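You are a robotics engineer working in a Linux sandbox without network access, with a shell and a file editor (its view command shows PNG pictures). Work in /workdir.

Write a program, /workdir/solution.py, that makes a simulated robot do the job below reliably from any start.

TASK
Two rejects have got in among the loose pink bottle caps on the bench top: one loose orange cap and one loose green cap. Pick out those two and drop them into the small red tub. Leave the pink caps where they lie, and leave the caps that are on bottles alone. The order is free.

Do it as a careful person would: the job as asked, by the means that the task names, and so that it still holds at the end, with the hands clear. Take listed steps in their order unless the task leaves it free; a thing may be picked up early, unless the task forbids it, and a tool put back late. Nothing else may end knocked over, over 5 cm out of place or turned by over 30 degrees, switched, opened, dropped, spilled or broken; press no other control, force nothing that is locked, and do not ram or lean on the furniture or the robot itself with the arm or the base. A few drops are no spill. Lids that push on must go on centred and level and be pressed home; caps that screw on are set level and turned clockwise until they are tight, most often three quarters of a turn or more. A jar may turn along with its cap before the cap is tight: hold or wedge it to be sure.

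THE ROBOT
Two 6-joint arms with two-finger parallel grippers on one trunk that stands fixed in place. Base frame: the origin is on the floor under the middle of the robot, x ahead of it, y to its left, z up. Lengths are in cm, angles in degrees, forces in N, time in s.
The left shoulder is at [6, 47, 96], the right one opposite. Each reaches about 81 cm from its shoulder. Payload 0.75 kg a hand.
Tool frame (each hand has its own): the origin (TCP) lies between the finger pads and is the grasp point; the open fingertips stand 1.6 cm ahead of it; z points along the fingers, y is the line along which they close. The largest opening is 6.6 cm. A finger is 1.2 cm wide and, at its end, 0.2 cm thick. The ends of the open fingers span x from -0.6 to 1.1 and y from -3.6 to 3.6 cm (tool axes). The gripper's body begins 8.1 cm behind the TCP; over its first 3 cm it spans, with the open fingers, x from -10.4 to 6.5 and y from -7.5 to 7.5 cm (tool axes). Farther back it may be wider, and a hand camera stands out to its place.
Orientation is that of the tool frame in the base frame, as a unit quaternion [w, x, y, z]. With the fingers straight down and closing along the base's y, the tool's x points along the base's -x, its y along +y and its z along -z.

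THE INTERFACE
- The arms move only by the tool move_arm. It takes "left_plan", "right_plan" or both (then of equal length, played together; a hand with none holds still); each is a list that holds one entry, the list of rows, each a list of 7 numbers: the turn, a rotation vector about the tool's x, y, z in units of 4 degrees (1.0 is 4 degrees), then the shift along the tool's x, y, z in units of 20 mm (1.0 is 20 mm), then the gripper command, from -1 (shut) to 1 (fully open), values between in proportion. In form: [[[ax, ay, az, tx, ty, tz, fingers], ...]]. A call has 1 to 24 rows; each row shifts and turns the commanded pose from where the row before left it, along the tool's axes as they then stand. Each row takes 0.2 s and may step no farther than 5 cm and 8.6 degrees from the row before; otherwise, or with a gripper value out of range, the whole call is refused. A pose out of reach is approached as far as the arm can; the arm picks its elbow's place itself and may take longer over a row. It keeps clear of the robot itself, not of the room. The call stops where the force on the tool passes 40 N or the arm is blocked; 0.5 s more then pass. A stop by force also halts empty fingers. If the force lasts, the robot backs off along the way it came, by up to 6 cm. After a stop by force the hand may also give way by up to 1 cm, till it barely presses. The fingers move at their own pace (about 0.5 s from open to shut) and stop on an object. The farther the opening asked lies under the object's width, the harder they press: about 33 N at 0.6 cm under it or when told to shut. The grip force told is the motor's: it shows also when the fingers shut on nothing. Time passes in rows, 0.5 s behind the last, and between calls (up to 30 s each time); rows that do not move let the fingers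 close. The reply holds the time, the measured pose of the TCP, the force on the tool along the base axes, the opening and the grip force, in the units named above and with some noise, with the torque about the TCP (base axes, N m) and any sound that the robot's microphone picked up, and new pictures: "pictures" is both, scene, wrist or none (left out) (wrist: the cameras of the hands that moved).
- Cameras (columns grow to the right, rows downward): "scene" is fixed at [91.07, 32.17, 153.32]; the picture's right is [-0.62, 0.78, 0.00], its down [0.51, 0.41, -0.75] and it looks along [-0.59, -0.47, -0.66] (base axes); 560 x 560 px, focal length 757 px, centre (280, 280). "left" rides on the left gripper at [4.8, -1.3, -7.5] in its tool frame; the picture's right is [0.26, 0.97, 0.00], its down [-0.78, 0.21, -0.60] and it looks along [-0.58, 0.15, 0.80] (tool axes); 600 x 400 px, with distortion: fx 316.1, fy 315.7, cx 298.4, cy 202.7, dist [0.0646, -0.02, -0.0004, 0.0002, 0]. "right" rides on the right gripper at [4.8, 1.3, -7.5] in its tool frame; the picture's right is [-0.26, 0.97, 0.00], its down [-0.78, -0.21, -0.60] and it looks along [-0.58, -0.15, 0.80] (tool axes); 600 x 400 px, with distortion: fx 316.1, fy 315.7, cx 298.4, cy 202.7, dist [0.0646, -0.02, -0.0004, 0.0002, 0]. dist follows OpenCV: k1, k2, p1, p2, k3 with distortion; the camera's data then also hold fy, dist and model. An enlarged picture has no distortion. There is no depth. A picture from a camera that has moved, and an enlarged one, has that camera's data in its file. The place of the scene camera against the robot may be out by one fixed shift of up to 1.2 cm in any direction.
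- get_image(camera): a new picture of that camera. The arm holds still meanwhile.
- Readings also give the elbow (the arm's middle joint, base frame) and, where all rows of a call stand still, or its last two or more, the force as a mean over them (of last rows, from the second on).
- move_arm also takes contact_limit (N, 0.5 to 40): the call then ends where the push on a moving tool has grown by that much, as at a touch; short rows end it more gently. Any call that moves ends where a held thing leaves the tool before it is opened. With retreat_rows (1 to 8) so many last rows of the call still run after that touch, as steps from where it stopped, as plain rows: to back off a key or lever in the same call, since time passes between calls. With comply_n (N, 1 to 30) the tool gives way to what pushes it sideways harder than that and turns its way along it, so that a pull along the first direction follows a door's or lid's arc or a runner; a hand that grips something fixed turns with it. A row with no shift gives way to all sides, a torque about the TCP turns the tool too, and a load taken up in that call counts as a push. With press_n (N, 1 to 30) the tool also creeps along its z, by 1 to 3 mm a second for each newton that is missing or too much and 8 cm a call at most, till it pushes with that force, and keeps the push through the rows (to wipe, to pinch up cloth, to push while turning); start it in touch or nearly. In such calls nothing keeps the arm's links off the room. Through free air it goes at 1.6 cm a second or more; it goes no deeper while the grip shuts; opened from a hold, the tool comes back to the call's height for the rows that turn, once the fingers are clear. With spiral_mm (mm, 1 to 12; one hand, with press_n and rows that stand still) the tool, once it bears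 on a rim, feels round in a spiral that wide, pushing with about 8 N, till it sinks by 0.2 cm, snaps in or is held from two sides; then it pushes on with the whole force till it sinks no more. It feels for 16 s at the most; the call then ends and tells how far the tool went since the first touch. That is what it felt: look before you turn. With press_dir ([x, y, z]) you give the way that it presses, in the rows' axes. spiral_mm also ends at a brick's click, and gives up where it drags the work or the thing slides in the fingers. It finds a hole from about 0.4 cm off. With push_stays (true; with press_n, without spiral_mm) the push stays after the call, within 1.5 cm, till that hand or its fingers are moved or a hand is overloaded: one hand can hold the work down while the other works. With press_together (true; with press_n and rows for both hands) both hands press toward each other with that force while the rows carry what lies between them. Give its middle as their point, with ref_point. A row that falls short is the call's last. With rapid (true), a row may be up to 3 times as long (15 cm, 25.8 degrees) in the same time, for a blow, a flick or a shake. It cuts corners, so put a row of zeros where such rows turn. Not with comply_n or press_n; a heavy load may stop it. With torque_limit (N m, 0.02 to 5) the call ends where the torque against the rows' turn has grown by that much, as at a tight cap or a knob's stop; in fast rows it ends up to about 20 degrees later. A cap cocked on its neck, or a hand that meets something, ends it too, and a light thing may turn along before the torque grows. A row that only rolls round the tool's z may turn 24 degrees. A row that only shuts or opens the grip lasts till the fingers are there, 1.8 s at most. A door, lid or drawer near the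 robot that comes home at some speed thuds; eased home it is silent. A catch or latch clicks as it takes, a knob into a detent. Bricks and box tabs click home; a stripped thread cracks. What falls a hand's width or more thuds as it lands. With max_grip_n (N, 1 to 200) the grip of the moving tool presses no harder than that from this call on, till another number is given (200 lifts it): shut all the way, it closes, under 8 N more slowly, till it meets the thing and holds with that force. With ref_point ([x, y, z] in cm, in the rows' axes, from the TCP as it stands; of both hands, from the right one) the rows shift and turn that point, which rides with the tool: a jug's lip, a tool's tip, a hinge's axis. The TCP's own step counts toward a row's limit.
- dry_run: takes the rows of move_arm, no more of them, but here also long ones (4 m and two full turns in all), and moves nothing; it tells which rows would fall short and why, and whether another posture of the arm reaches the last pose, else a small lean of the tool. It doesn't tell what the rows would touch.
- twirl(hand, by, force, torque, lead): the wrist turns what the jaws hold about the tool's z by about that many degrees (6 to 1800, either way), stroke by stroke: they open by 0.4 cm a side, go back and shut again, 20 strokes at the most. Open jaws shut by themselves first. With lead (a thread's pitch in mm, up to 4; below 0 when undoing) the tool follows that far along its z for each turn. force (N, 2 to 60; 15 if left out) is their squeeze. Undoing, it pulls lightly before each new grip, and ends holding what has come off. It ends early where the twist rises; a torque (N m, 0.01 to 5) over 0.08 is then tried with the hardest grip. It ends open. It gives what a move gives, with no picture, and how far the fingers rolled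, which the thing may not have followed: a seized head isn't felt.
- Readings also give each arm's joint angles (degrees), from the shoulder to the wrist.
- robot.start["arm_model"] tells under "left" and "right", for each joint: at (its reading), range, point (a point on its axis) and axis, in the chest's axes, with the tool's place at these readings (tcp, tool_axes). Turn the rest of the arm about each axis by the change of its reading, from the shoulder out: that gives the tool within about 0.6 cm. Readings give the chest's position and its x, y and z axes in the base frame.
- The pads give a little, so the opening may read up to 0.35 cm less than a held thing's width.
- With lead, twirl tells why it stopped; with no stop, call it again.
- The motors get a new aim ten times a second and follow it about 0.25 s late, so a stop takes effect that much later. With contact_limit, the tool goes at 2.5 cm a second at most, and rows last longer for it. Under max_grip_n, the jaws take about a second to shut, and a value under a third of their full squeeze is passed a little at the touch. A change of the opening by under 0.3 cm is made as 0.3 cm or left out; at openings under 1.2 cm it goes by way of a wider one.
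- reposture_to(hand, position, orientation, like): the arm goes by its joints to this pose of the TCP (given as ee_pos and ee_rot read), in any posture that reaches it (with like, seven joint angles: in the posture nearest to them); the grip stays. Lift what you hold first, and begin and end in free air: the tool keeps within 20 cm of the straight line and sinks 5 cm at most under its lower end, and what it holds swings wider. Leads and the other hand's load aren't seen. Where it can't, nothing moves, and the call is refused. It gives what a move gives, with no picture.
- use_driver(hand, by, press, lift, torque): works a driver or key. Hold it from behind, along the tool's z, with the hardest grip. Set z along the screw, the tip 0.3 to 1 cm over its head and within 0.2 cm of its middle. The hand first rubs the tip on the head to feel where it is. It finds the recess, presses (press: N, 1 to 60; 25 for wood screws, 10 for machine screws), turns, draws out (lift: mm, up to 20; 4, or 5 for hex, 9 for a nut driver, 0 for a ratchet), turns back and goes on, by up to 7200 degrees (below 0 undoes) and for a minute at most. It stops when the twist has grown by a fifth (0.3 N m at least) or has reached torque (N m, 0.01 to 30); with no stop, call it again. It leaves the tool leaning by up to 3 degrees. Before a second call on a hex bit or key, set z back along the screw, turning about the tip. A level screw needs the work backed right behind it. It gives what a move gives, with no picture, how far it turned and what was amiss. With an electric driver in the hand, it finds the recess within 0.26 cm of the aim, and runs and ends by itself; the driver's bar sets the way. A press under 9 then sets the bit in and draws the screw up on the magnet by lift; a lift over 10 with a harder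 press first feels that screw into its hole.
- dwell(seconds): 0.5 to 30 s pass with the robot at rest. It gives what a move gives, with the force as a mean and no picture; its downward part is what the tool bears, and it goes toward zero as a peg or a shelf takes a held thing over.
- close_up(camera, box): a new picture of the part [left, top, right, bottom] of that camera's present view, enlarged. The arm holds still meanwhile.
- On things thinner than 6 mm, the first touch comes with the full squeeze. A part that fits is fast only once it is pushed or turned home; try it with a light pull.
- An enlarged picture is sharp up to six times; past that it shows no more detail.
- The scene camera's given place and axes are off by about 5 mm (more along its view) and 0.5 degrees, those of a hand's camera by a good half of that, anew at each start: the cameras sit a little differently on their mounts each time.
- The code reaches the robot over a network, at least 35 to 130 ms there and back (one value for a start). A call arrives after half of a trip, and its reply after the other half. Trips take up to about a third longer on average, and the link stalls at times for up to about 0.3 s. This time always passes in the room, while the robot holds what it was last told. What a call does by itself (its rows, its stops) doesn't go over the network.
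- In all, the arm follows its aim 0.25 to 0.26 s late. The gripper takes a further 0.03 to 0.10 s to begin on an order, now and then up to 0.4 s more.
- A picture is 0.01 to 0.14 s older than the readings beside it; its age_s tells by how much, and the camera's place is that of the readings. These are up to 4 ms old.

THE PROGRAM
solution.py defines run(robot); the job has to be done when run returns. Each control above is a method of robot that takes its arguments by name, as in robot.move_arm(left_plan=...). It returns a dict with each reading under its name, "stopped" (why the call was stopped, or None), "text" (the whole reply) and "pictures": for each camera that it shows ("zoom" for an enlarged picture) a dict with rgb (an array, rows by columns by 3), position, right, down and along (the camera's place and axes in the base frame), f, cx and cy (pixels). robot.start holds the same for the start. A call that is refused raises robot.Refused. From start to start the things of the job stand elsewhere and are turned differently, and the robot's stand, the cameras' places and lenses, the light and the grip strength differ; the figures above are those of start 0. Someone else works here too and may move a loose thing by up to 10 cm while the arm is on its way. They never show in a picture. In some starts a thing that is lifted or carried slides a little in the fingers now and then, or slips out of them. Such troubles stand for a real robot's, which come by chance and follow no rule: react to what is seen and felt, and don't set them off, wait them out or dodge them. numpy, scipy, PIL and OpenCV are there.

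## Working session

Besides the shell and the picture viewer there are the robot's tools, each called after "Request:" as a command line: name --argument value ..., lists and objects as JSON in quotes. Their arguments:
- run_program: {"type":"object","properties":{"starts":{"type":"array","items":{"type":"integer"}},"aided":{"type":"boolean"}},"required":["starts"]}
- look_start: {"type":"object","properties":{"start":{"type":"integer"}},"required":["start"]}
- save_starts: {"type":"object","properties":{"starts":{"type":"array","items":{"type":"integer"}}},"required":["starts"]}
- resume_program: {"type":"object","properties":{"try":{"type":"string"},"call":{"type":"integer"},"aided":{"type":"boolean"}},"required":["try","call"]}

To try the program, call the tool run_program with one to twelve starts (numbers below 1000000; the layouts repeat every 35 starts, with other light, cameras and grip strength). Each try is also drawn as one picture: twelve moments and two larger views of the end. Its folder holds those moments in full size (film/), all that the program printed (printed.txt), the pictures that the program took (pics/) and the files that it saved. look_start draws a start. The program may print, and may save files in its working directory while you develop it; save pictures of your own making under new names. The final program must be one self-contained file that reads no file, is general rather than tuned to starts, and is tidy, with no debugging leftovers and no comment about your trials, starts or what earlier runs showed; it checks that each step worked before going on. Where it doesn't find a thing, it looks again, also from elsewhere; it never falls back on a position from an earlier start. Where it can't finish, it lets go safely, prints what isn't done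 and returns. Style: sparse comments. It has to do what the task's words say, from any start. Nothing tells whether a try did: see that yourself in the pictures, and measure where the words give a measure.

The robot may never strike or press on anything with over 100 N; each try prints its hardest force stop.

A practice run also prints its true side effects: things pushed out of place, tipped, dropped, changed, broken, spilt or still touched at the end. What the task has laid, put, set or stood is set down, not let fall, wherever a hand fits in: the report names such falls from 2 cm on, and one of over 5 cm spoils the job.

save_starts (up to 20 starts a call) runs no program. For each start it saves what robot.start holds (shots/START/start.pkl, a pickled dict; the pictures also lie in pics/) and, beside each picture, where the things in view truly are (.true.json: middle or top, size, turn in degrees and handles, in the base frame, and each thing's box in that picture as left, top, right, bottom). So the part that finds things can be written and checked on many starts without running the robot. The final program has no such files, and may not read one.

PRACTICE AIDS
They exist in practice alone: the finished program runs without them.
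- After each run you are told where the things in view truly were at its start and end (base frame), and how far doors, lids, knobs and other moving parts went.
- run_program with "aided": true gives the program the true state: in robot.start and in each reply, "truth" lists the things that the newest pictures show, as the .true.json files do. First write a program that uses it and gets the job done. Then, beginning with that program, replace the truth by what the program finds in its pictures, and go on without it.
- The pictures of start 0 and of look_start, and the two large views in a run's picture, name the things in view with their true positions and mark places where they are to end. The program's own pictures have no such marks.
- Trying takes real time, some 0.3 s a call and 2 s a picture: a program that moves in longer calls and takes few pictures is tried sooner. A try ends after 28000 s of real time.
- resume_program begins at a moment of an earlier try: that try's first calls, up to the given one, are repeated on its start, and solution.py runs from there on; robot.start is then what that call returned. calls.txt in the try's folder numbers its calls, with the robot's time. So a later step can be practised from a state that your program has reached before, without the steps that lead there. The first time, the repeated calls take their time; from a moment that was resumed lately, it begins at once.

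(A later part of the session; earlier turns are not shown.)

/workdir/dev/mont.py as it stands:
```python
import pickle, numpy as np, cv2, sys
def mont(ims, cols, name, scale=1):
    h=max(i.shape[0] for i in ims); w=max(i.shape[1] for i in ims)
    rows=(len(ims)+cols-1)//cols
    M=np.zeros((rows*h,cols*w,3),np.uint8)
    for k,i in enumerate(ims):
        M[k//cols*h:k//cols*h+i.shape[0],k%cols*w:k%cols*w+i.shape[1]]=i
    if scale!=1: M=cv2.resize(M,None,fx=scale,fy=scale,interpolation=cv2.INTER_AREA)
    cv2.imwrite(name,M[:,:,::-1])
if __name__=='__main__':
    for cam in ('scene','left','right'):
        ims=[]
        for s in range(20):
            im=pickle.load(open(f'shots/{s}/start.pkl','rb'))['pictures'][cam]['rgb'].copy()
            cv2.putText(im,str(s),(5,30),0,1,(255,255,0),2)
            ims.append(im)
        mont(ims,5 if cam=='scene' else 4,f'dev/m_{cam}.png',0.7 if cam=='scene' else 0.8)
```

Request:
run_program --starts '[3]' --aided true

```text
start 3: the program ran to its end; ended at 31 s after 31 calls; force stops 0; side effects: none; picture: runs/002_start3/film.png
truly, at the start (base frame, cm): spare cap middle [53.4, 12.8, 88.8], turned -86.0 degrees; cup middle [47.8, 0.0, 91.0], turned -120.0 degrees; spare cap middle [47.7, -14.0, 88.8], turned 45.0 degrees; spare cap middle [51.0, -23.0, 88.8], turned -90.0 degrees; spare cap middle [62.0, -17.0, 88.8], turned -90.0 degrees
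truly, at the end (base frame, cm): spare cap middle [53.4, 12.8, 88.8], turned -86.0 degrees; cup middle [47.8, 0.0, 91.0], turned -120.0 degrees; spare cap middle [47.7, -14.0, 88.8], turned 45.0 degrees; spare cap middle [51.0, -23.0, 88.8], turned -90.0 degrees; spare cap middle [62.0, -17.0, 88.8], turned -90.0 degrees; rubber stamp middle [82.0, -17.0, 91.9], turned -90.0 degrees; record pad middle [77.5, -4.0, 88.4], turned -87.0 degrees; ink pad middle [84.0, -32.0, 88.8], turned -90.0 degrees; spare cap middle [61.0, 14.0, 88.8], turned -90.0 degrees
.1] None
go t 18.2 err [-0.09 -0.12  0.04] [0.57 0.15 0.22] F [-17.3, -5.6, -7.5] w 0.0 [19.2, 27.9, 0.0, 60.0, 27.1, 90.8, 93.1] None
 zero t 19.0 err [-0.09 -0.12  0.04] [0.57 0.15 0.22] F [-16.8, -5.7, -6.2] w 0.0 [19.2, 27.9, 0.0, 60.0, 27.1, 90.8, 93.1] None
 zero t 19.8 err [-0.09 -0.12  0.04] [0.57 0.15 0.22] F [-17.6, -5.7, -6.7] w 0.0 [19.2, 27.9, 0.0, 60.0, 27.1, 90.8, 93.1] None
go t 24.0 err [-0.13 -0.11  0.04] [ 0.52  0.49 -0.22] F [-5.4, -2.7, 0.3] w 6.6 [19.2, 27.9, 0.0, 60.0, 27.1, 90.9, 3.6] None
 zero t 24.8 err [-0.13 -0.11  0.04] [ 0.52  0.49 -0.22] F [-6.1, -2.7, 0.9] w 6.6 [19.2, 27.9, 0.0, 60.0, 27.1, 90.9, 3.5] None
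 zero t 25.6 err [-0.13 -0.11  0.04] [ 0.52  0.49 -0.22] F [-3.6, -2.1, -0.6] w 6.6 [19.2, 27.9, 0.0, 60.0, 27.1, 90.9, 3.5] None
go t 28.8 err [-0.13 -0.1   0.05] [ 0.49  0.63 -0.42] F [-16.8, -5.9, -6.7] w 6.6 [19.2, 27.9, 0.0, 60.0, 27.1, 90.9, -86.1] None
 zero t 29.6 err [-0.13 -0.1   0.05] [ 0.58  0.52 -0.29] F [-18.1, -6.4, -7.0] w 6.6 [19.2, 27.9, 0.0, 60.0, 27.1, 90.9, -86.2] None
 zero t 30.4 err [-0.13 -0.1   0.05] [ 0.58  0.52 -0.29] F [-17.2, -5.7, -6.1] w 6.6 [19.2, 27.9, 0.0, 60.0, 27.1, 90.9, -86.2] None
{'stopped': None, 'text': 'every row is in reach', 'every row is in reach': '', 'truth': [{'name': 'spare cap', 'centre': [53.4, 12.8, 88.8], 'size': [4.1, 4.1, 1.6], 'yaw': -86.0, 'tilt': 0, 'foot_top_z': [88.0, 89.6]}, {'name': 'cup', 'centre': [47.8, 0.0, 91.0], 'size': [12.2, 11.0, 6.0], 'yaw': -120.0, 'tilt': 0, 'foot_top_z': [88.0, 94.0]}, {'name': 'spare cap', 'centre': [47.7, -14.0, 88.8], 'size': [4.1, 4.1, 1.6], 'yaw': 45.0, 'tilt': 0, 'foot_top_z': [88.0, 89.6]}, {'name': 'spare cap', 'centre': [51.0, -23.0, 88.8], 'size': [4.1, 4.1, 1.6], 'yaw': -90.0, 'tilt': 0, 'foot_top_z': [88.0, 89.6]}, {'name': 'spare cap', 'centre': [62.0, -17.0, 88.8], 'size': [4.1, 4.1, 1.6], 'yaw': -90.0, 'tilt': 0, 'foot_top_z': [88.0, 89.6]}, {'name': 'rubber stamp', 'centre': [82.0, -17.0, 91.9], 'size': [6.2, 3.2, 7.8], 'yaw': -90.0, 'tilt': 0, 'foot_top_z': [88.0, 95.8], 'handles': [[82.0, -17.0, 94.1]]}, {'name': 'record pad', 'centre': [77.5, -4.0, 88.4], 'size': [10.5, 14.8, 0.9], 'yaw': -87.0, 'tilt': 0, 'foot_top_z': [88.0, 88.9]}, {'name': 'ink pad', 'centre': [84.0, -32.0, 88.8], 'size': [11.0, 14.4, 1.6], 'yaw': -90.0, 'tilt': 0, 'foot_top_z': [88.0, 89.6]}, {'name': 'spare cap', 'centre': [61.0, 14.0, 88.8], 'size': [4.1, 4.1, 1.6], 'yaw': -90.0, 'tilt':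 0, 'foot_top_z': [88.0, 89.6]}], 'pictures': {}}
```

```bash
cd /workdir; ls runs/002_start3 runs/002_start3/pics; head -40 runs/002_start3/printed.txt | cut -c1-220; head -8 runs/002_start3/calls.txt | cut -c1-200; python3 -c "
import pickle,sys
sys.path.insert(0,'dev')
from mont import mont
L=pickle.load(open('runs/002_start3/log.pkl','rb'))
print({k:v for k,v in L[0][1]['pictures']['zoom'].items() if k!='rgb'}, L[0][1].keys())
mont([z['pictures']['zoom']['rgb'] for r,z in L],3,'dev/a.png')
print(L[0][1]['pictures']['zoom']['rgb'].shape)
"
```

```text
runs/002_start3:
calls.txt
film
film.png
log.pkl
pics
printed.txt
solution.py

runs/002_start3/pics:
000_left.json
000_left.png
000_right.json
000_right.png
000_scene.json
000_scene.png
008_zoom.json
008_zoom.png
012_zoom.json
012_zoom.png
017_zoom.json
017_zoom.png
021_zoom.json
021_zoom.png
026_zoom.json
026_zoom.png
035_zoom.json
035_zoom.png
zero t 0.8 err [0.01 0.02 0.  ] [ 0.11 -0.11  0.  ] F [4.6, 7.3, 8.5] w 6.6 [60.3, 18.6, 0.0, 52.2, 0.1, 110.1, 60.2] None
zero t 1.6 err [0.01 0.02 0.  ] [ 0.11 -0.11  0.  ] F [4.6, 7.0, 7.6] w 6.6 [60.3, 18.6, 0.0, 52.2, 0.1, 110.1, 60.2] None
zero t 2.4 err [0.01 0.02 0.  ] [ 0.11 -0.11  0.  ] F [5.0, 7.7, 8.1] w 6.6 [60.3, 18.6, 0.0, 52.2, 0.1, 110.1, 60.2] None
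t: 2.4
left_ee_pos: [25.8, 65.22, 111.88]
left_ee_rot: [-0.011, -0.001, 1.0, -0.007]
left_wrist_force: [-3.6, -0.2, -3.1]
left_mean force: [-2.99, -1.33, -3.99]
left_moment: [0.07, -0.24, -0.07]
left_gripper_width: 6.6
left_grip_force: 0.0
left_joint angles: [-42.4, -15.2, 0.0, 94.9, -0.3, 101.8, -42.4]
left_elbow: [4.5, 45.6, 126.51]
right_ee_pos: [27.45, -9.44, 112.44]
right_ee_rot: [-0.003, 0.0, 1.0, -0.006]
right_wrist_force: [5.0, 7.7, 8.1]
right_mean force: [4.31, 7.2, 7.65]
right_moment: [-0.33, 0.24, 0.02]
right_gripper_width: 6.6
right_grip_force: 0.1
right_joint angles: [60.3, 18.6, 0.0, 52.2, 0.1, 110.1, 60.2]
right_elbow: [13.53, -33.79, 122.51]
right joints allow a turn about the tool's z of: [110.0, -230.0]
chest position: [-0.0, -0.02, 96.01]
chest axes: [[1.0, 0.0, 0.0], [0.0, 1.0, 0.0], [0.0, 0.0, 1.0]]
go t 4.4 err [-0.48 -0.24  0.16] [0.11 0.46 0.  ] F [-19.6, -13.2, -11.5] w 6.6 [34.6, 24.7, 0.0, 51.2, 0.4, 104.5, 34.6] None
 zero t 5.2 err [-0.43 -0.28  0.15] [0.23 0.46 0.11] F [-19.2, -12.5, -11.9] w 6.6 [34.5, 24.7, 0.0, 51.1, 0.4, 104.5, 34.5] None
 zero t 6.0 err [-0.43 -0.28  0.15] [0.23 0.46 0.11] F [-19.6, -13.2, -11.6] w 6.6 [34.5, 24.7, 0.0, 51.1, 0.4, 104.5, 34.5] None
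go t 7.7 err [-0.14 -0.1   0.59] [ 0.41 -0.45 -0.33] F [5.3, 1.4, 7.4] w 6.6 [19.3, 27.2, 0.0, 60.1, 26.7, 90.5, 3.7] None
 zero t 8.5 err [-0.12 -0.04  0.57] [ 0.66 -0.44 -0.21] F [3.8, 1.9, 6.6] w 6.6 [19.3, 27.2, 0.0, 60.1, 26.9, 90.5, 3.6] None
 zero t 9.3 err [-0.12 -0.04  0.57] [ 0.66 -0.44 -0.21] F [3.1, 1.4, 7.0] w 6.6 [19.3, 27.2, 0.0, 60.1, 26.9, 90.5, 3.6] None
go t 12.8 err [-0.12 -0.12  0.04] [0.57 0.15 0.22] F [-2.7, -0.3, 1.1] w 6.6 [19.2, 27.9, 0.0, 60.0, 27.1, 90.8, 93.0] None
 zero t 13.6 err [-0.1  -0.09  0.05] [0.64 0.24 0.23] F [1.4, 0.2, 3.2] w 6.6 [19.2, 27.9, 0.0, 60.0, 27.2, 90.8, 93.1] None
 zero t 14.4 err [-0.1  -0.09  0.05] [0.64 0.24 0.23] F [1.5, -0.2, 3.1] w 6.6 [19.2, 27.9, 0.0, 60.0, 27.2, 90.8, 93.1] None
go t 15.5 err [-0.1  -0.07  0.06] [0.64 0.24 0.23] F [-10.8, -3.4, -2.4] w 4.09 [19.2, 27.9, 0.0, 60.0, 27.2, 90.8, 93.1] None
 zero t 16.3 err [-0.1  -0.07  0.06] [0.64 0.24 0.23] F [-9.8, -4.2, -2.7] w 4.09 [19.2, 27.9, 0.0, 60.0, 27.2, 90.8, 93.1] None
 zero t 17.1 err [-0.1  -0.07  0.06] [0.64 0.24 0.23] F [-9.7, -3.2, -2.5] w 4.09 [19.2, 27.9, 0.0, 60.0, 27.2, 90.8, 93.1] None
go t 18.2 err [-0.09 -0.12  0.04] [0.57 0.15 0.22] F [-17.3, -5.6, -7.5] w 0.0 [19.2, 27.9, 0.0, 60.0, 27.1, 90.8, 93.1] None
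 zero t 19.0 err [-0.09 -0.12  0.04] [0.57 0.15 0.22] F [-16.8, -5.7, -6.2] w 0.0 [19.2, 27.9, 0.0, 60.0, 27.1, 90.8, 93.1] None
 zero t 19.8 err [-0.09 -0.12  0.04] [0.57 0.15 0.22] F [-17.6, -5.7, -6.7] w 0.0 [19.2, 27.9, 0.0, 60.0, 27.1, 90.8, 93.1] None
1 0.8 s move_arm
2 1.6 s move_arm
3 2.4 s move_arm
4 4.4 s move_arm
5 5.2 s move_arm
6 6.0 s move_arm
7 6.1 s close_up
8 7.7 s move_arm
{'position': array([ 17.33,  88.23, 167.38]), 'right': array([-0.9698, -0.2438,  0.    ]), 'down': array([-0.1361,  0.5414, -0.8297]), 'along': array([ 0.2022, -0.8046, -0.5583]), 'f': 2433.9, 'cx': 319.5, 'cy': 686.6, 'age_s': 0.04} dict_keys(['stopped', 'text', '3.16 times; it has an f, cx and cy of its own', 'truth', 'pictures'])
(560, 560, 3)
```

View /workdir/dev/a.png

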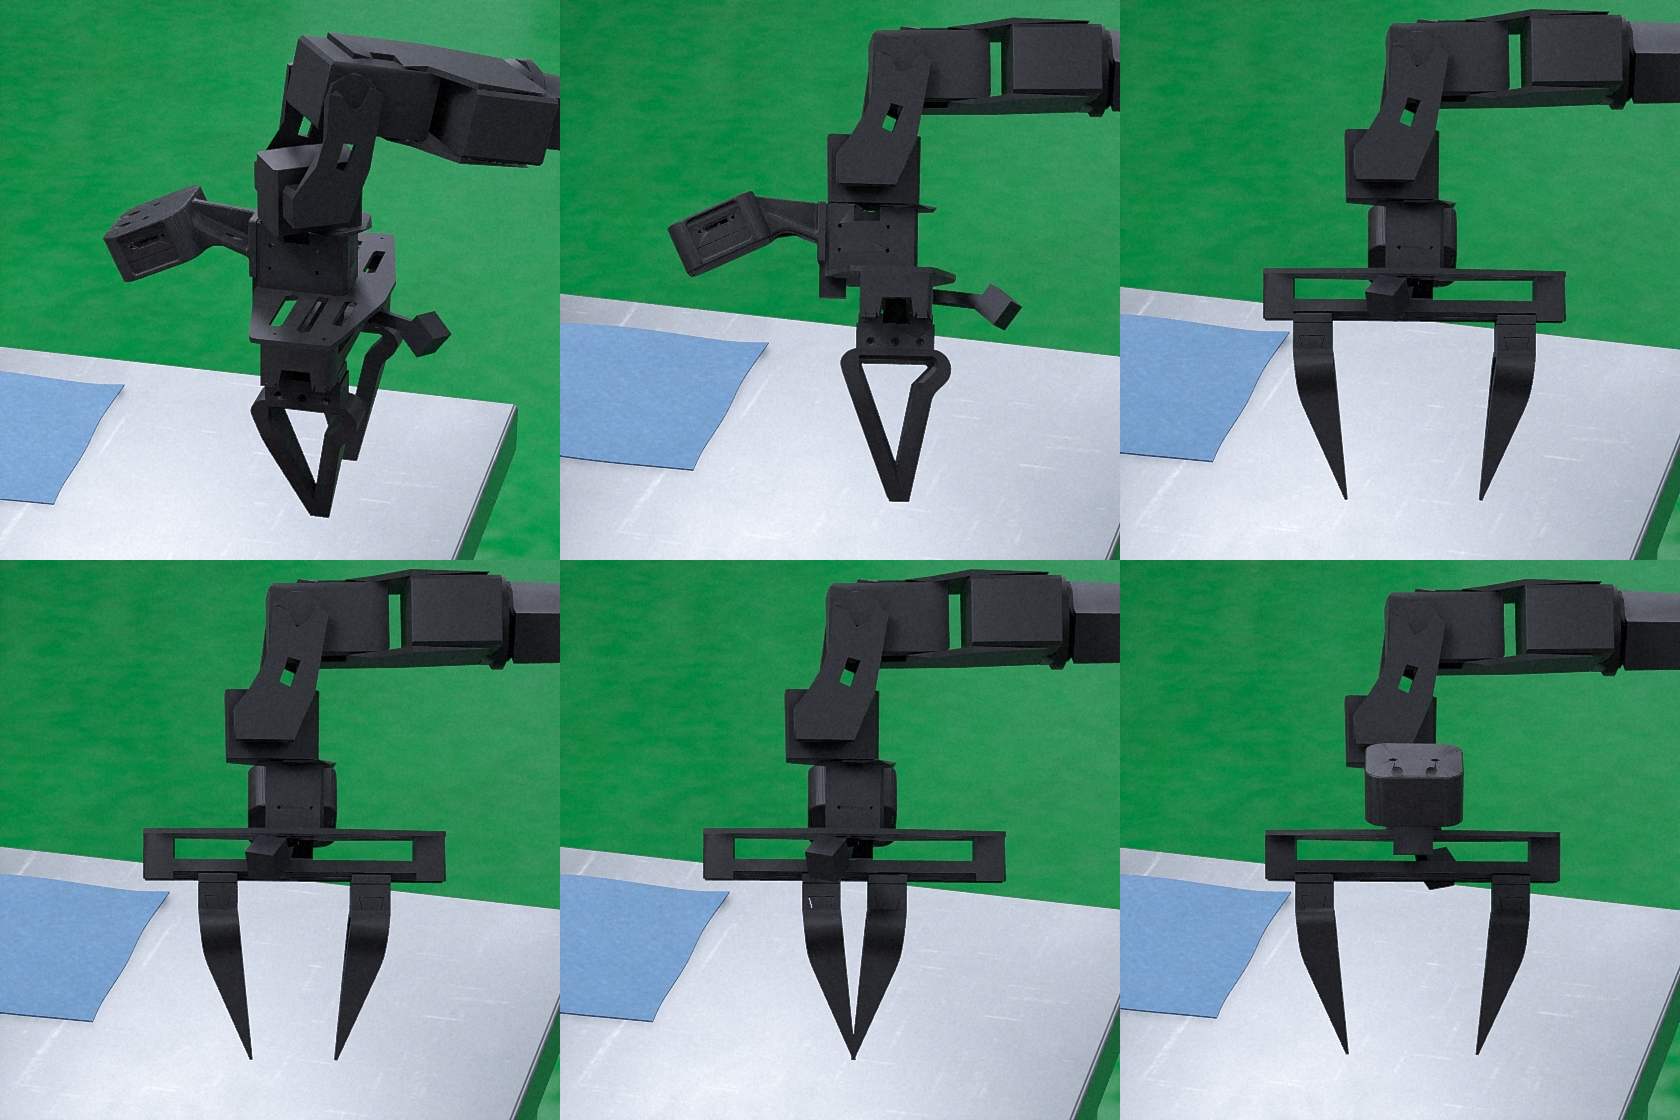

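```bash
cd /workdir; cat > solution.py <<'E'
import numpy as np, pickle
from scipy.spatial.transform import Rotation as Rot
def pose(r,h):
    q=r[h+'_ee_rot']; return np.array(r[h+'_ee_pos']), Rot.from_quat([q[1],q[2],q[3],q[0]])
def rows(p0,R0,p1,R1,g,step=3,ang=7):
    rv=(R0.inv()*R1).as_rotvec()
    n=int(max(1,np.ceil(np.linalg.norm(p1-p0)/step),np.ceil(np.degrees(np.linalg.norm(rv))/ang)))
    out=[];R=R0
    for i in range(n):
        out.append([*(np.degrees(rv)/n/4),*(R.inv().apply((p1-p0)/n)/2),g]); R=R*Rot.from_rotvec(rv/n)
    return [[float(x) for x in r] for r in out]
def ori(yaw,tilt): return Rot.from_euler('ZY',[yaw,180-tilt],degrees=True)
def run(robot):
  for h in ('left','right'):
    r=robot.start
    p,R=pose(r,h)
    sg=1 if h=='left' else -1
    S=np.array([6,47*sg,96.])
    def show(tag,r):
        pm,Rm=pose(r,h)
        print(tag,'t',r['t'],'err',np.round(pm-p,2),np.round(np.degrees((Rm*R.inv()).as_rotvec()),1),'F',r[h+'_wrist_force'],r[h+'_joint angles'],r['stopped'])
    def go(p1,R1,g=1,tag='go',step=3,z=0):
        nonlocal p,R
        rs=rows(p,R,np.array(p1,float),R1,g,step)+[[0,0,0,0,0,0,g]]*z; p,R=np.array(p1,float),R1
        for k in range(0,len(rs),24):
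            r=robot.move_arm(**{h+'_plan':[rs[k:k+24]]})
        show(tag,r)
        return r
    az=-40*sg
    def at(d,tilt,z):
        R1=ori(az,tilt); tz=R1.apply([0,0,20.])
        hgt=z-tz[2]-96
        rad=np.sqrt(d*d-hgt*hgt)
        return S+[rad*np.cos(np.radians(az)),rad*np.sin(np.radians(az)),hgt]+tz,R1
    go(*at(50,20,106))
    for d in (55,57,58,59,59.5,60,60.3,60.5,59,57):
        r=go(*at(d,50,102),tag=f'd{d}',step=1)
    P,R1=at(56,20,100)
    go(P,R1)
    for dv in ([0,0,-.3],[0,0,-.3],[0,0,-.3],[0,0,.3],[0,0,.3],[0,0,.3],[0,0,.3],[.3,0,0],[.3,0,0],[.3,0,0],[-.3,0,0],[-.3,0,0],[-.3,0,0]):
        go(p+dv,R1,tag=str(dv))
    go(p+[-3,0,4],R1,tag='up')
    go(p,R1,tag='wait',z=8)
    go(p,R1,tag='wait',z=8)
    go(p+[3,0,-4],R1,tag='down',step=1)
    go(p,R1,tag='wait',z=8)
    go(p,R1,tag='wait',z=8)
    go([30,40*sg,112],ori(0,0))
E
```

```text
(no output)
```

Request:
run_program --starts '[0]' --aided true

```text
start 0: the program ran to its end; ended at 83 s after 64 calls; force stops 1, the hardest at 40 N; side effects: none; picture: runs/003_start0/film.png
truly, at the start (base frame, cm): spare cap middle [49.2, 7.4, 88.8], turned 94.0 degrees; cup middle [65.1, -3.6, 91.0], turned -170.0 degrees; spare cap middle [50.4, -8.9, 88.8], turned -137.0 degrees; spare cap middle [56.0, -28.0, 88.8], turned -90.0 degrees; spare cap middle [56.0, 18.0, 88.8], turned -90.0 degrees; spare cap middle [67.0, -22.0, 88.8], turned -90.0 degrees
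truly, at the end (base frame, cm): spare cap middle [49.2, 7.4, 88.8], turned 94.0 degrees; cup middle [65.1, -3.6, 91.0], turned -170.0 degrees; spare cap middle [50.4, -8.9, 88.8], turned -137.0 degrees; spare cap middle [56.0, -28.0, 88.8], turned -90.0 degrees; spare cap middle [56.0, 18.0, 88.8], turned -90.0 degrees
1.3, -0.4] None
[0, 0, -0.3] t 59.3 err [ 0.15  0.07 -1.72] [-1.   1.6  0.2] F [20.9, 17.8, 5.8] [39.9, 34.7, 0.0, 55.9, 0.3, 71.4, -0.4] None
[0, 0, -0.3] t 60.1 err [ 0.13  0.03 -1.7 ] [-1.2  1.7  0.2] F [21.7, 18.1, 4.2] [39.9, 34.7, 0.0, 56.4, 0.3, 71.0, -0.3] None
[0, 0, -0.3] t 60.8 err [ 0.15  0.05 -1.6 ] [-1.2  1.7  0.2] F [20.0, 16.9, 3.7] [39.9, 34.7, 0.0, 56.8, 0.3, 70.5, -0.3] None
[0, 0, 0.3] t 61.6 err [ 0.15  0.05 -1.92] [-1.2  1.7  0.2] F [16.0, 13.9, 0.8] [39.9, 34.7, 0.0, 56.8, 0.3, 70.5, -0.3] None
[0, 0, 0.3] t 62.3 err [ 0.1   0.   -2.04] [-1.2  1.8  0.2] F [0.2, -0.1, -8.1] [39.9, 34.7, 0.0, 56.4, 0.3, 71.1, -0.4] None
[0, 0, 0.3] t 63.1 err [ 0.1   0.03 -2.11] [-1.2  1.8  0.2] F [-0.6, 0.8, -7.3] [39.9, 34.7, 0.0, 55.9, 0.3, 71.6, -0.4] None
[0, 0, 0.3] t 63.8 err [ 0.11  0.   -2.09] [-1.2  1.8  0.2] F [0.2, 0.1, -8.1] [39.9, 34.7, 0.0, 55.3, 0.3, 72.3, -0.4] None
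[0.3, 0, 0] t 64.6 err [-0.01  0.06 -1.52] [-0.9  1.4  0.1] F [-3.8, -3.3, -7.1] [39.8, 34.8, 0.0, 54.3, 0.3, 72.7, -0.4] None
[0.3, 0, 0] t 65.3 err [-0.09  0.09 -0.93] [-0.5  0.9  0.1] F [-8.0, -5.3, -6.4] [39.7, 34.8, 0.0, 53.2, 0.3, 73.2, -0.5] None
[0.3, 0, 0] t 66.1 err [-0.1   0.11 -0.3 ] [-0.2  0.3  0.1] F [-13.5, -10.8, -6.9] [39.5, 34.8, 0.0, 52.1, 0.3, 73.5, -0.7] None
[-0.3, 0, 0] t 66.8 err [ 0.13  0.07 -0.5 ] [-0.4  0.6  0.1] F [11.6, 10.5, 4.9] [39.5, 34.8, 0.0, 52.5, 0.3, 73.4, -0.7] None
[-0.3, 0, 0] t 67.6 err [ 0.27 -0.07 -1.14] [-0.7  1.1  0.1] F [17.0, 12.4, 4.8] [39.5, 34.8, 0.0, 53.7, 0.3, 72.9, -0.7] None
[-0.3, 0, 0] t 68.3 err [ 0.35 -0.06 -1.64] [-1.1  1.5  0. ] F [21.2, 16.0, 4.8] [39.7, 34.7, 0.0, 54.5, 0.2, 72.6, -0.5] None
up t 69.3 err [ 0.49  0.09 -1.52] [-0.7  1.1  0.1] F [18.1, 15.6, 4.1] [41.9, 29.3, 0.0, 56.0, -0.5, 76.1, 1.8] None
wait t 71.7 err [ 0.45  0.09 -1.53] [-0.9  1.   0.1] F [19.3, 16.3, 3.8] [41.9, 29.3, 0.0, 56.0, -0.6, 76.2, 1.8] None
wait t 74.0 err [ 0.45  0.09 -1.53] [-0.9  1.   0.1] F [18.5, 17.8, 3.6] [41.9, 29.3, 0.0, 56.0, -0.6, 76.2, 1.8] None
down t 75.5 err [-0.21 -0.17  0.34] [-0.1  0.2  0.1] F [-16.8, -12.2, -5.0] [40.0, 32.1, 0.0, 55.6, 0.0, 72.5, -0.1] None
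wait t 77.9 err [-0.18 -0.15  0.31] [-0.1  0.2  0.1] F [-16.8, -13.1, -3.9] [40.0, 32.2, 0.0, 55.6, 0.0, 72.5, -0.1] None
wait t 80.3 err [-0.18 -0.14  0.31] [-0.1  0.2  0.1] F [-17.3, -13.0, -4.1] [40.0, 32.2, 0.0, 55.6, 0.0, 72.5, -0.1] None
go t 83.4 err [ 0.44  0.11 -0.19] [0.5 0.3 0.2] F [11.6, 4.6, 5.7] [15.8, -18.7, 0.0, 98.3, 0.5, 100.7, 15.7] None
```

```bash
cd /workdir; cat runs/003_start0/printed.txt | cut -c1-220
```

```text
go t 2.0 err [ 0.11 -0.23 -0.94] [ 0.6  1.2 -0. ] F [15.4, -13.2, 7.0] [40.1, 10.9, 0.0, 79.7, 0.2, 70.7, 0.1] None
d55 t 6.5 err [-0.26  0.23  0.04] [ 0.1  0.8 -0.1] F [-18.2, 13.7, -3.0] [39.9, 33.7, 0.0, 61.2, 0.8, 35.8, -0.5] None
d57 t 7.7 err [-0.17  0.06  0.07] [-0.2  0.4 -0.4] F [-21.8, 19.3, -6.9] [39.8, 39.5, 0.0, 51.2, 1.2, 39.5, -0.9] None
d58 t 8.6 err [-0.15  0.05  0.05] [-0.2  0.4 -0.4] F [-25.2, 20.3, -7.2] [39.8, 42.9, 0.0, 45.1, 1.1, 42.3, -0.8] None
d59 t 9.6 err [-0.12  0.05  0.08] [-0.3  0.5 -0.3] F [-26.0, 22.5, -7.5] [39.8, 47.0, 0.0, 37.5, 1.1, 45.8, -0.7] None
d59.5 t 10.3 err [-0.1   0.04  0.12] [-0.3  0.5 -0.3] F [-26.7, 23.2, -8.8] [39.8, 49.6, 0.0, 32.5, 1.0, 48.1, -0.7] None
d60 t 11.1 err [-0.1   0.05  0.09] [-0.3  0.5 -0.3] F [-26.1, 22.1, -7.8] [39.8, 52.5, 0.0, 26.9, 1.0, 50.9, -0.6] None
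d60.3 t 11.8 err [-0.05  0.    0.16] [-0.2  0.4 -0.4] F [-21.8, 17.8, -6.1] [39.8, 55.8, 0.0, 20.5, 1.0, 54.0, -0.6] None
d60.5 t 12.6 err [-0.04  0.02  0.13] [-0.2  0.4 -0.4] F [-9.2, 8.5, -1.1] [39.8, 58.9, 0.0, 14.5, 0.9, 56.9, -0.5] None
d59 t 14.1 err [ 0.21 -0.13 -2.61] [ 1.1  2.2 -0.1] F [7.8, -5.4, 3.1] [39.8, 49.9, 0.0, 36.2, 0.9, 46.3, -0.5] stopped in row 2 (left hand): the force on the tool passed its limit at 40 N (the readings are from after th
d57 t 15.2 err [ 0.36 -0.21 -4.13] [ 1.8  3.  -0.1] F [26.5, -22.2, 3.0] [39.8, 43.9, 0.0, 49.6, 0.8, 40.0, -0.5] None
go t 16.8 err [ 0.32 -0.39 -3.15] [ 1.5  2.4 -0.3] F [21.1, -18.0, 2.7] [39.9, 36.5, 0.0, 54.8, 0.6, 71.6, -0.5] None
[0, 0, -0.3] t 17.5 err [ 0.21 -0.25 -3.06] [ 1.9  2.8 -0.4] F [22.1, -18.6, 4.4] [39.9, 36.3, 0.0, 55.3, 0.6, 71.6, -0.5] None
[0, 0, -0.3] t 18.3 err [ 0.17 -0.21 -3.18] [ 1.9  2.9 -0.4] F [21.9, -20.5, 4.4] [39.9, 36.3, 0.0, 56.1, 0.6, 71.0, -0.5] None
[0, 0, -0.3] t 19.0 err [ 0.18 -0.22 -3.04] [ 1.9  2.8 -0.4] F [21.6, -18.9, 4.5] [39.9, 36.3, 0.0, 56.4, 0.6, 70.6, -0.5] None
[0, 0, 0.3] t 19.8 err [ 0.11 -0.17 -3.47] [ 2.1  3.  -0.4] F [1.4, -2.1, -6.9] [39.9, 36.3, 0.0, 56.6, 0.6, 70.6, -0.5] None
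[0, 0, 0.3] t 20.5 err [ 0.03 -0.13 -3.63] [ 2.1  3.2 -0.3] F [-4.6, 3.0, -9.1] [39.9, 36.3, 0.0, 56.3, 0.6, 71.2, -0.5] None
[0, 0, 0.3] t 21.3 err [ 0.08 -0.16 -3.52] [ 2.1  3.1 -0.4] F [-4.0, 3.2, -10.0] [39.9, 36.3, 0.0, 55.5, 0.6, 71.9, -0.5] None
[0, 0, 0.3] t 22.0 err [ 0.09 -0.17 -3.49] [ 2.1  3.1 -0.4] F [-5.5, 2.9, -9.0] [39.9, 36.3, 0.0, 54.9, 0.6, 72.4, -0.5] None
[0.3, 0, 0] t 22.8 err [ 0.02 -0.14 -3.02] [ 1.8  2.8 -0.3] F [-8.6, 6.7, -8.5] [39.7, 36.3, 0.0, 54.1, 0.6, 72.9, -0.6] None
[0.3, 0, 0] t 23.5 err [-0.   -0.18 -2.25] [ 1.3  2.1 -0.2] F [-15.6, 12.2, -8.3] [39.6, 36.3, 0.0, 52.8, 0.6, 73.4, -0.7] None
[0.3, 0, 0] t 24.4 err [ 0.03 -0.17 -1.57] [ 0.9  1.5 -0.2] F [-19.9, 16.1, -8.1] [39.4, 36.3, 0.0, 51.7, 0.6, 73.7, -0.9] None
[-0.3, 0, 0] t 25.1 err [ 0.3  -0.13 -1.78] [ 0.7  1.7 -0.2] F [13.1, -10.6, 6.7] [39.3, 36.3, 0.0, 52.1, 0.8, 73.5, -1.0] None
[-0.3, 0, 0] t 25.9 err [ 0.39 -0.11 -2.34] [ 1.1  2.2 -0.2] F [17.5, -14.0, 6.3] [39.4, 36.3, 0.0, 53.0, 0.8, 73.1, -0.9] None
[-0.3, 0, 0] t 26.8 err [ 0.35 -0.08 -3.19] [ 1.7  3.  -0.2] F [21.1, -15.7, 4.1] [39.6, 36.3, 0.0, 54.4, 0.8, 72.5, -0.7] None
up t 27.8 err [ 0.77 -0.28 -2.78] [ 1.2  2.4 -0.2] F [21.2, -17.5, 5.8] [41.7, 31.1, 0.0, 55.2, 0.1, 76.3, 1.5] None
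wait t 30.1 err [ 0.7  -0.28 -2.82] [ 1.3  2.4 -0.2] F [21.3, -18.4, 4.9] [41.7, 31.0, 0.0, 55.3, 0.1, 76.4, 1.5] None
wait t 32.5 err [ 0.7  -0.28 -2.82] [ 1.3  2.4 -0.2] F [21.7, -17.8, 4.8] [41.7, 31.0, 0.0, 55.3, 0.1, 76.4, 1.5] None
down t 34.1 err [-0.1   0.04 -1.34] [ 0.9  1.8 -0.3] F [-19.8, 15.6, -5.8] [39.8, 34.0, 0.0, 55.3, 0.6, 72.6, -0.5] None
wait t 36.5 err [-0.09  0.03 -1.36] [ 0.8  1.7 -0.3] F [-20.2, 15.2, -6.4] [39.8, 34.0, 0.0, 55.3, 0.7, 72.6, -0.5] None
wait t 38.8 err [-0.08  0.03 -1.36] [ 0.8  1.7 -0.3] F [-20.7, 15.5, -5.6] [39.8, 34.0, 0.0, 55.3, 0.7, 72.6, -0.5] None
go t 42.0 err [ 1.01 -0.42 -0.88] [ 0.   1.4 -0.3] F [12.6, -4.2, 7.5] [16.3, -17.0, 0.0, 98.1, 0.4, 100.4, 16.0] None
go t 43.9 err [-0.1  -0.08  0.8 ] [ 0.1 -0.5 -0. ] F [0.8, 1.4, 5.6] [40.1, 9.1, 0.0, 79.3, -0.2, 71.2, 0.1] None
d55 t 48.5 err [-0.13 -0.13  0.21] [-0.1  0.5  0.2] F [-10.8, -8.5, -0.5] [39.8, 34.0, 0.0, 60.6, 0.8, 35.8, -0.8] None
d57 t 49.7 err [ 0.05 -0.1   0.25] [ 0.2 -0.1  0.2] F [-19.9, -17.5, -5.2] [39.8, 39.7, 0.0, 50.8, 0.4, 39.4, -0.6] None
d58 t 50.9 err [ 0.04 -0.09  0.21] [-0.  -0.1  0.2] F [-21.1, -18.5, -6.2] [39.8, 43.1, 0.0, 44.7, 0.4, 42.2, -0.6] None
d59 t 51.8 err [ 0.04 -0.15  0.26] [ 0.1 -0.2  0.2] F [-23.4, -19.9, -5.7] [39.8, 46.9, 0.0, 37.5, 0.4, 45.5, -0.6] None
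d59.5 t 52.6 err [ 0.06 -0.1   0.3 ] [-0.  -0.1  0.2] F [-23.4, -20.8, -7.5] [39.8, 49.6, 0.0, 32.3, 0.4, 48.0, -0.6] None
d60 t 53.4 err [ 0.08 -0.08  0.37] [ 0.  -0.2  0.3] F [-22.5, -20.7, -7.0] [39.8, 52.9, 0.0, 25.9, 0.4, 51.1, -0.6] None
d60.3 t 54.2 err [ 0.12 -0.13  0.32] [ 0.  -0.2  0.3] F [-17.6, -16.7, -4.7] [39.8, 55.6, 0.0, 20.7, 0.3, 53.6, -0.6] None
d60.5 t 54.9 err [ 0.11 -0.21  0.28] [ 0.  -0.1  0.1] F [-3.2, -4.5, 2.0] [39.8, 57.9, 0.0, 16.3, 0.3, 55.8, -0.5] None
d59 t 55.9 err [ 0.28  0.01 -3.12] [-1.9  2.1  0.2] F [28.6, 24.3, 2.9] [39.8, 50.2, 0.0, 36.2, 0.2, 46.4, -0.4] None
d57 t 57.0 err [ 0.32  0.08 -2.53] [-1.5  1.7  0. ] F [25.4, 21.6, 2.2] [39.8, 42.5, 0.0, 49.7, 0.2, 40.1, -0.3] None
go t 58.6 err [ 0.3   0.2  -1.85] [-0.8  1.2  0.2] F [19.9, 16.4, 2.7] [39.9, 34.8, 0.0, 55.4, 0.3, 71.3, -0.4] None
[0, 0, -0.3] t 59.3 err [ 0.15  0.07 -1.72] [-1.   1.6  0.2] F [20.9, 17.8, 5.8] [39.9, 34.7, 0.0, 55.9, 0.3, 71.4, -0.4] None
[0, 0, -0.3] t 60.1 err [ 0.13  0.03 -1.7 ] [-1.2  1.7  0.2] F [21.7, 18.1, 4.2] [39.9, 34.7, 0.0, 56.4, 0.3, 71.0, -0.3] None
[0, 0, -0.3] t 60.8 err [ 0.15  0.05 -1.6 ] [-1.2  1.7  0.2] F [20.0, 16.9, 3.7] [39.9, 34.7, 0.0, 56.8, 0.3, 70.5, -0.3] None
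[0, 0, 0.3] t 61.6 err [ 0.15  0.05 -1.92] [-1.2  1.7  0.2] F [16.0, 13.9, 0.8] [39.9, 34.7, 0.0, 56.8, 0.3, 70.5, -0.3] None
[0, 0, 0.3] t 62.3 err [ 0.1   0.   -2.04] [-1.2  1.8  0.2] F [0.2, -0.1, -8.1] [39.9, 34.7, 0.0, 56.4, 0.3, 71.1, -0.4] None
[0, 0, 0.3] t 63.1 err [ 0.1   0.03 -2.11] [-1.2  1.8  0.2] F [-0.6, 0.8, -7.3] [39.9, 34.7, 0.0, 55.9, 0.3, 71.6, -0.4] None
[0, 0, 0.3] t 63.8 err [ 0.11  0.   -2.09] [-1.2  1.8  0.2] F [0.2, 0.1, -8.1] [39.9, 34.7, 0.0, 55.3, 0.3, 72.3, -0.4] None
[0.3, 0, 0] t 64.6 err [-0.01  0.06 -1.52] [-0.9  1.4  0.1] F [-3.8, -3.3, -7.1] [39.8, 34.8, 0.0, 54.3, 0.3, 72.7, -0.4] None
[0.3, 0, 0] t 65.3 err [-0.09  0.09 -0.93] [-0.5  0.9  0.1] F [-8.0, -5.3, -6.4] [39.7, 34.8, 0.0, 53.2, 0.3, 73.2, -0.5] None
[0.3, 0, 0] t 66.1 err [-0.1   0.11 -0.3 ] [-0.2  0.3  0.1] F [-13.5, -10.8, -6.9] [39.5, 34.8, 0.0, 52.1, 0.3, 73.5, -0.7] None
[-0.3, 0, 0] t 66.8 err [ 0.13  0.07 -0.5 ] [-0.4  0.6  0.1] F [11.6, 10.5, 4.9] [39.5, 34.8, 0.0, 52.5, 0.3, 73.4, -0.7] None
[-0.3, 0, 0] t 67.6 err [ 0.27 -0.07 -1.14] [-0.7  1.1  0.1] F [17.0, 12.4, 4.8] [39.5, 34.8, 0.0, 53.7, 0.3, 72.9, -0.7] None
[-0.3, 0, 0] t 68.3 err [ 0.35 -0.06 -1.64] [-1.1  1.5  0. ] F [21.2, 16.0, 4.8] [39.7, 34.7, 0.0, 54.5, 0.2, 72.6, -0.5] None
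up t 69.3 err [ 0.49  0.09 -1.52] [-0.7  1.1  0.1] F [18.1, 15.6, 4.1] [41.9, 29.3, 0.0, 56.0, -0.5, 76.1, 1.8] None
wait t 71.7 err [ 0.45  0.09 -1.53] [-0.9  1.   0.1] F [19.3, 16.3, 3.8] [41.9, 29.3, 0.0, 56.0, -0.6, 76.2, 1.8] None
wait t 74.0 err [ 0.45  0.09 -1.53] [-0.9  1.   0.1] F [18.5, 17.8, 3.6] [41.9, 29.3, 0.0, 56.0, -0.6, 76.2, 1.8] None
down t 75.5 err [-0.21 -0.17  0.34] [-0.1  0.2  0.1] F [-16.8, -12.2, -5.0] [40.0, 32.1, 0.0, 55.6, 0.0, 72.5, -0.1] None
wait t 77.9 err [-0.18 -0.15  0.31] [-0.1  0.2  0.1] F [-16.8, -13.1, -3.9] [40.0, 32.2, 0.0, 55.6, 0.0, 72.5, -0.1] None
wait t 80.3 err [-0.18 -0.14  0.31] [-0.1  0.2  0.1] F [-17.3, -13.0, -4.1] [40.0, 32.2, 0.0, 55.6, 0.0, 72.5, -0.1] None
go t 83.4 err [ 0.44  0.11 -0.19] [0.5 0.3 0.2] F [11.6, 4.6, 5.7] [15.8, -18.7, 0.0, 98.3, 0.5, 100.7, 15.7] None
```

```bash
cd /workdir; cat > dev/col.py <<'E'
import pickle, json, numpy as np, cv2,sys
sys.path.insert(0,'dev')
from mont import mont
ims=[]
for s in range(20):
    st=pickle.load(open(f'shots/{s}/start.pkl','rb'))
    T=json.load(open(f'shots/{s}/pics/000_scene.true.json'))['things']
    im=st['pictures']['scene']['rgb']; hsv=cv2.cvtColor(cv2.GaussianBlur(im,(0,0),1),cv2.COLOR_RGB2HSV)
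    o=[]
    for i in (0,2,3,1):
        b=T[i]['box']; u=(b[0]+b[2])//2; v=(b[1]+b[3])//2-2
        o.append(str(hsv[v,u])+str(im[v,u]))
        if i in(0,2):
            r=int((b[2]-b[0])*1.3); P=cv2.copyMakeBorder(im,100,100,100,100,0)
            ims.append(cv2.resize(P[v+100-r:v+100+r,u+100-r:u+100+r],(180,180),interpolation=cv2.INTER_CUBIC))
    print(s,*o)
mont(ims,10,'dev/a.png')
E
python3 dev/col.py
```

```text
0 [ 13 172 247][247 155  80] [ 77 149 212][ 89 212 158] [148  39 247][244 209 246] [179 184 200][200  56  61]
1 [ 13 129 251][249 177 122] [ 77 185 209][ 59 211 145] [151  49 248][247 200 245] [179 186 212][212  58  65]
2 [ 11 176 243][243 134  75] [ 70 132 172][ 86 173 114] [169  85 236][239 159 189] [  0 204 171][171  33  35]
3 [  8 123 242][243 159 125] [ 79  63 208][158 208 189] [158  41 245][246 207 233] [179 200 173][174  39  44]
4 [ 14 170 255][255 165  86] [ 75 185 201][ 54 199 126] [161  63 255][255 192 232] [179 182 236][237  69  75]
5 [ 10  88 253][255 196 168] [ 76 182 213][ 63 214 142] [153  47 254][253 206 247] [179 195 233][234  56  59]
6 [ 13 153 252][251 165 102] [ 75 185 197][ 53 196 127] [152  52 242][244 196 240] [179 183 216][215  60  67]
7 [ 15 171 232][230 154  74] [ 79 103 220][132 223 188] [151  47 224][226 183 225] [179 202 215][216  46  49]
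8 [ 10  79 254][255 203 176] [ 77 178 229][ 69 227 157] [153  35 253][252 217 249] [179 197 242][242  56  62]
9 [ 13 193 255][255 145  63] [ 73 155 192][ 74 191 126] [161  69 255][255 187 230] [178 151 228][229  94 103]
10 [ 15 140 237][237 170 107] [ 76 103 223][134 224 183] [155  36 237][238 204 232] [179 187 226][226  60  64]
11 [ 15 112 255][255 199 143] [ 74 195 204][ 48 204 123] [159  56 254][254 198 236] [  0 182 254][253  72  76]
12 [  4  61 253][254 202 193] [ 76 164 191][ 69 193 136] [153  62 244][243 184 238] [178 188 195][196  52  58]
13 [  8  73 255][254 202 181] [ 73 169 192][ 65 191 118] [162  66 255][255 188 228] [  0 201 195][194  41  41]
14 [ 13 196 254][255 145  57] [ 74 185 196][ 51 194 121] [163  67 253][255 189 225] [179 190 223][225  59  64]
15 [ 14 192 255][254 152  62] [ 72 147 205][ 88 205 134] [165  63 255][255 191 223] [  0 186 248][248  67  69]
16 [ 15 168 255][255 171  88] [ 76 191 239][ 61 240 158] [150  19 254][254 235 253] [179 167 255][255  88  96]
17 [ 17 160 254][253 186  95] [ 77 171 254][ 82 254 182] [150   1 254][254 253 254] [179 187 255][255  67  74]
18 [ 16 122 240][240 185 126] [ 77 176 222][ 70 224 157] [138  33 255][242 222 255] [178 175 235][234  74  83]
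19 [ 15 147 254][255 183 109] [ 76 174 220][ 69 221 149] [154  39 253][251 214 247] [179 167 244][248  88  96]
```

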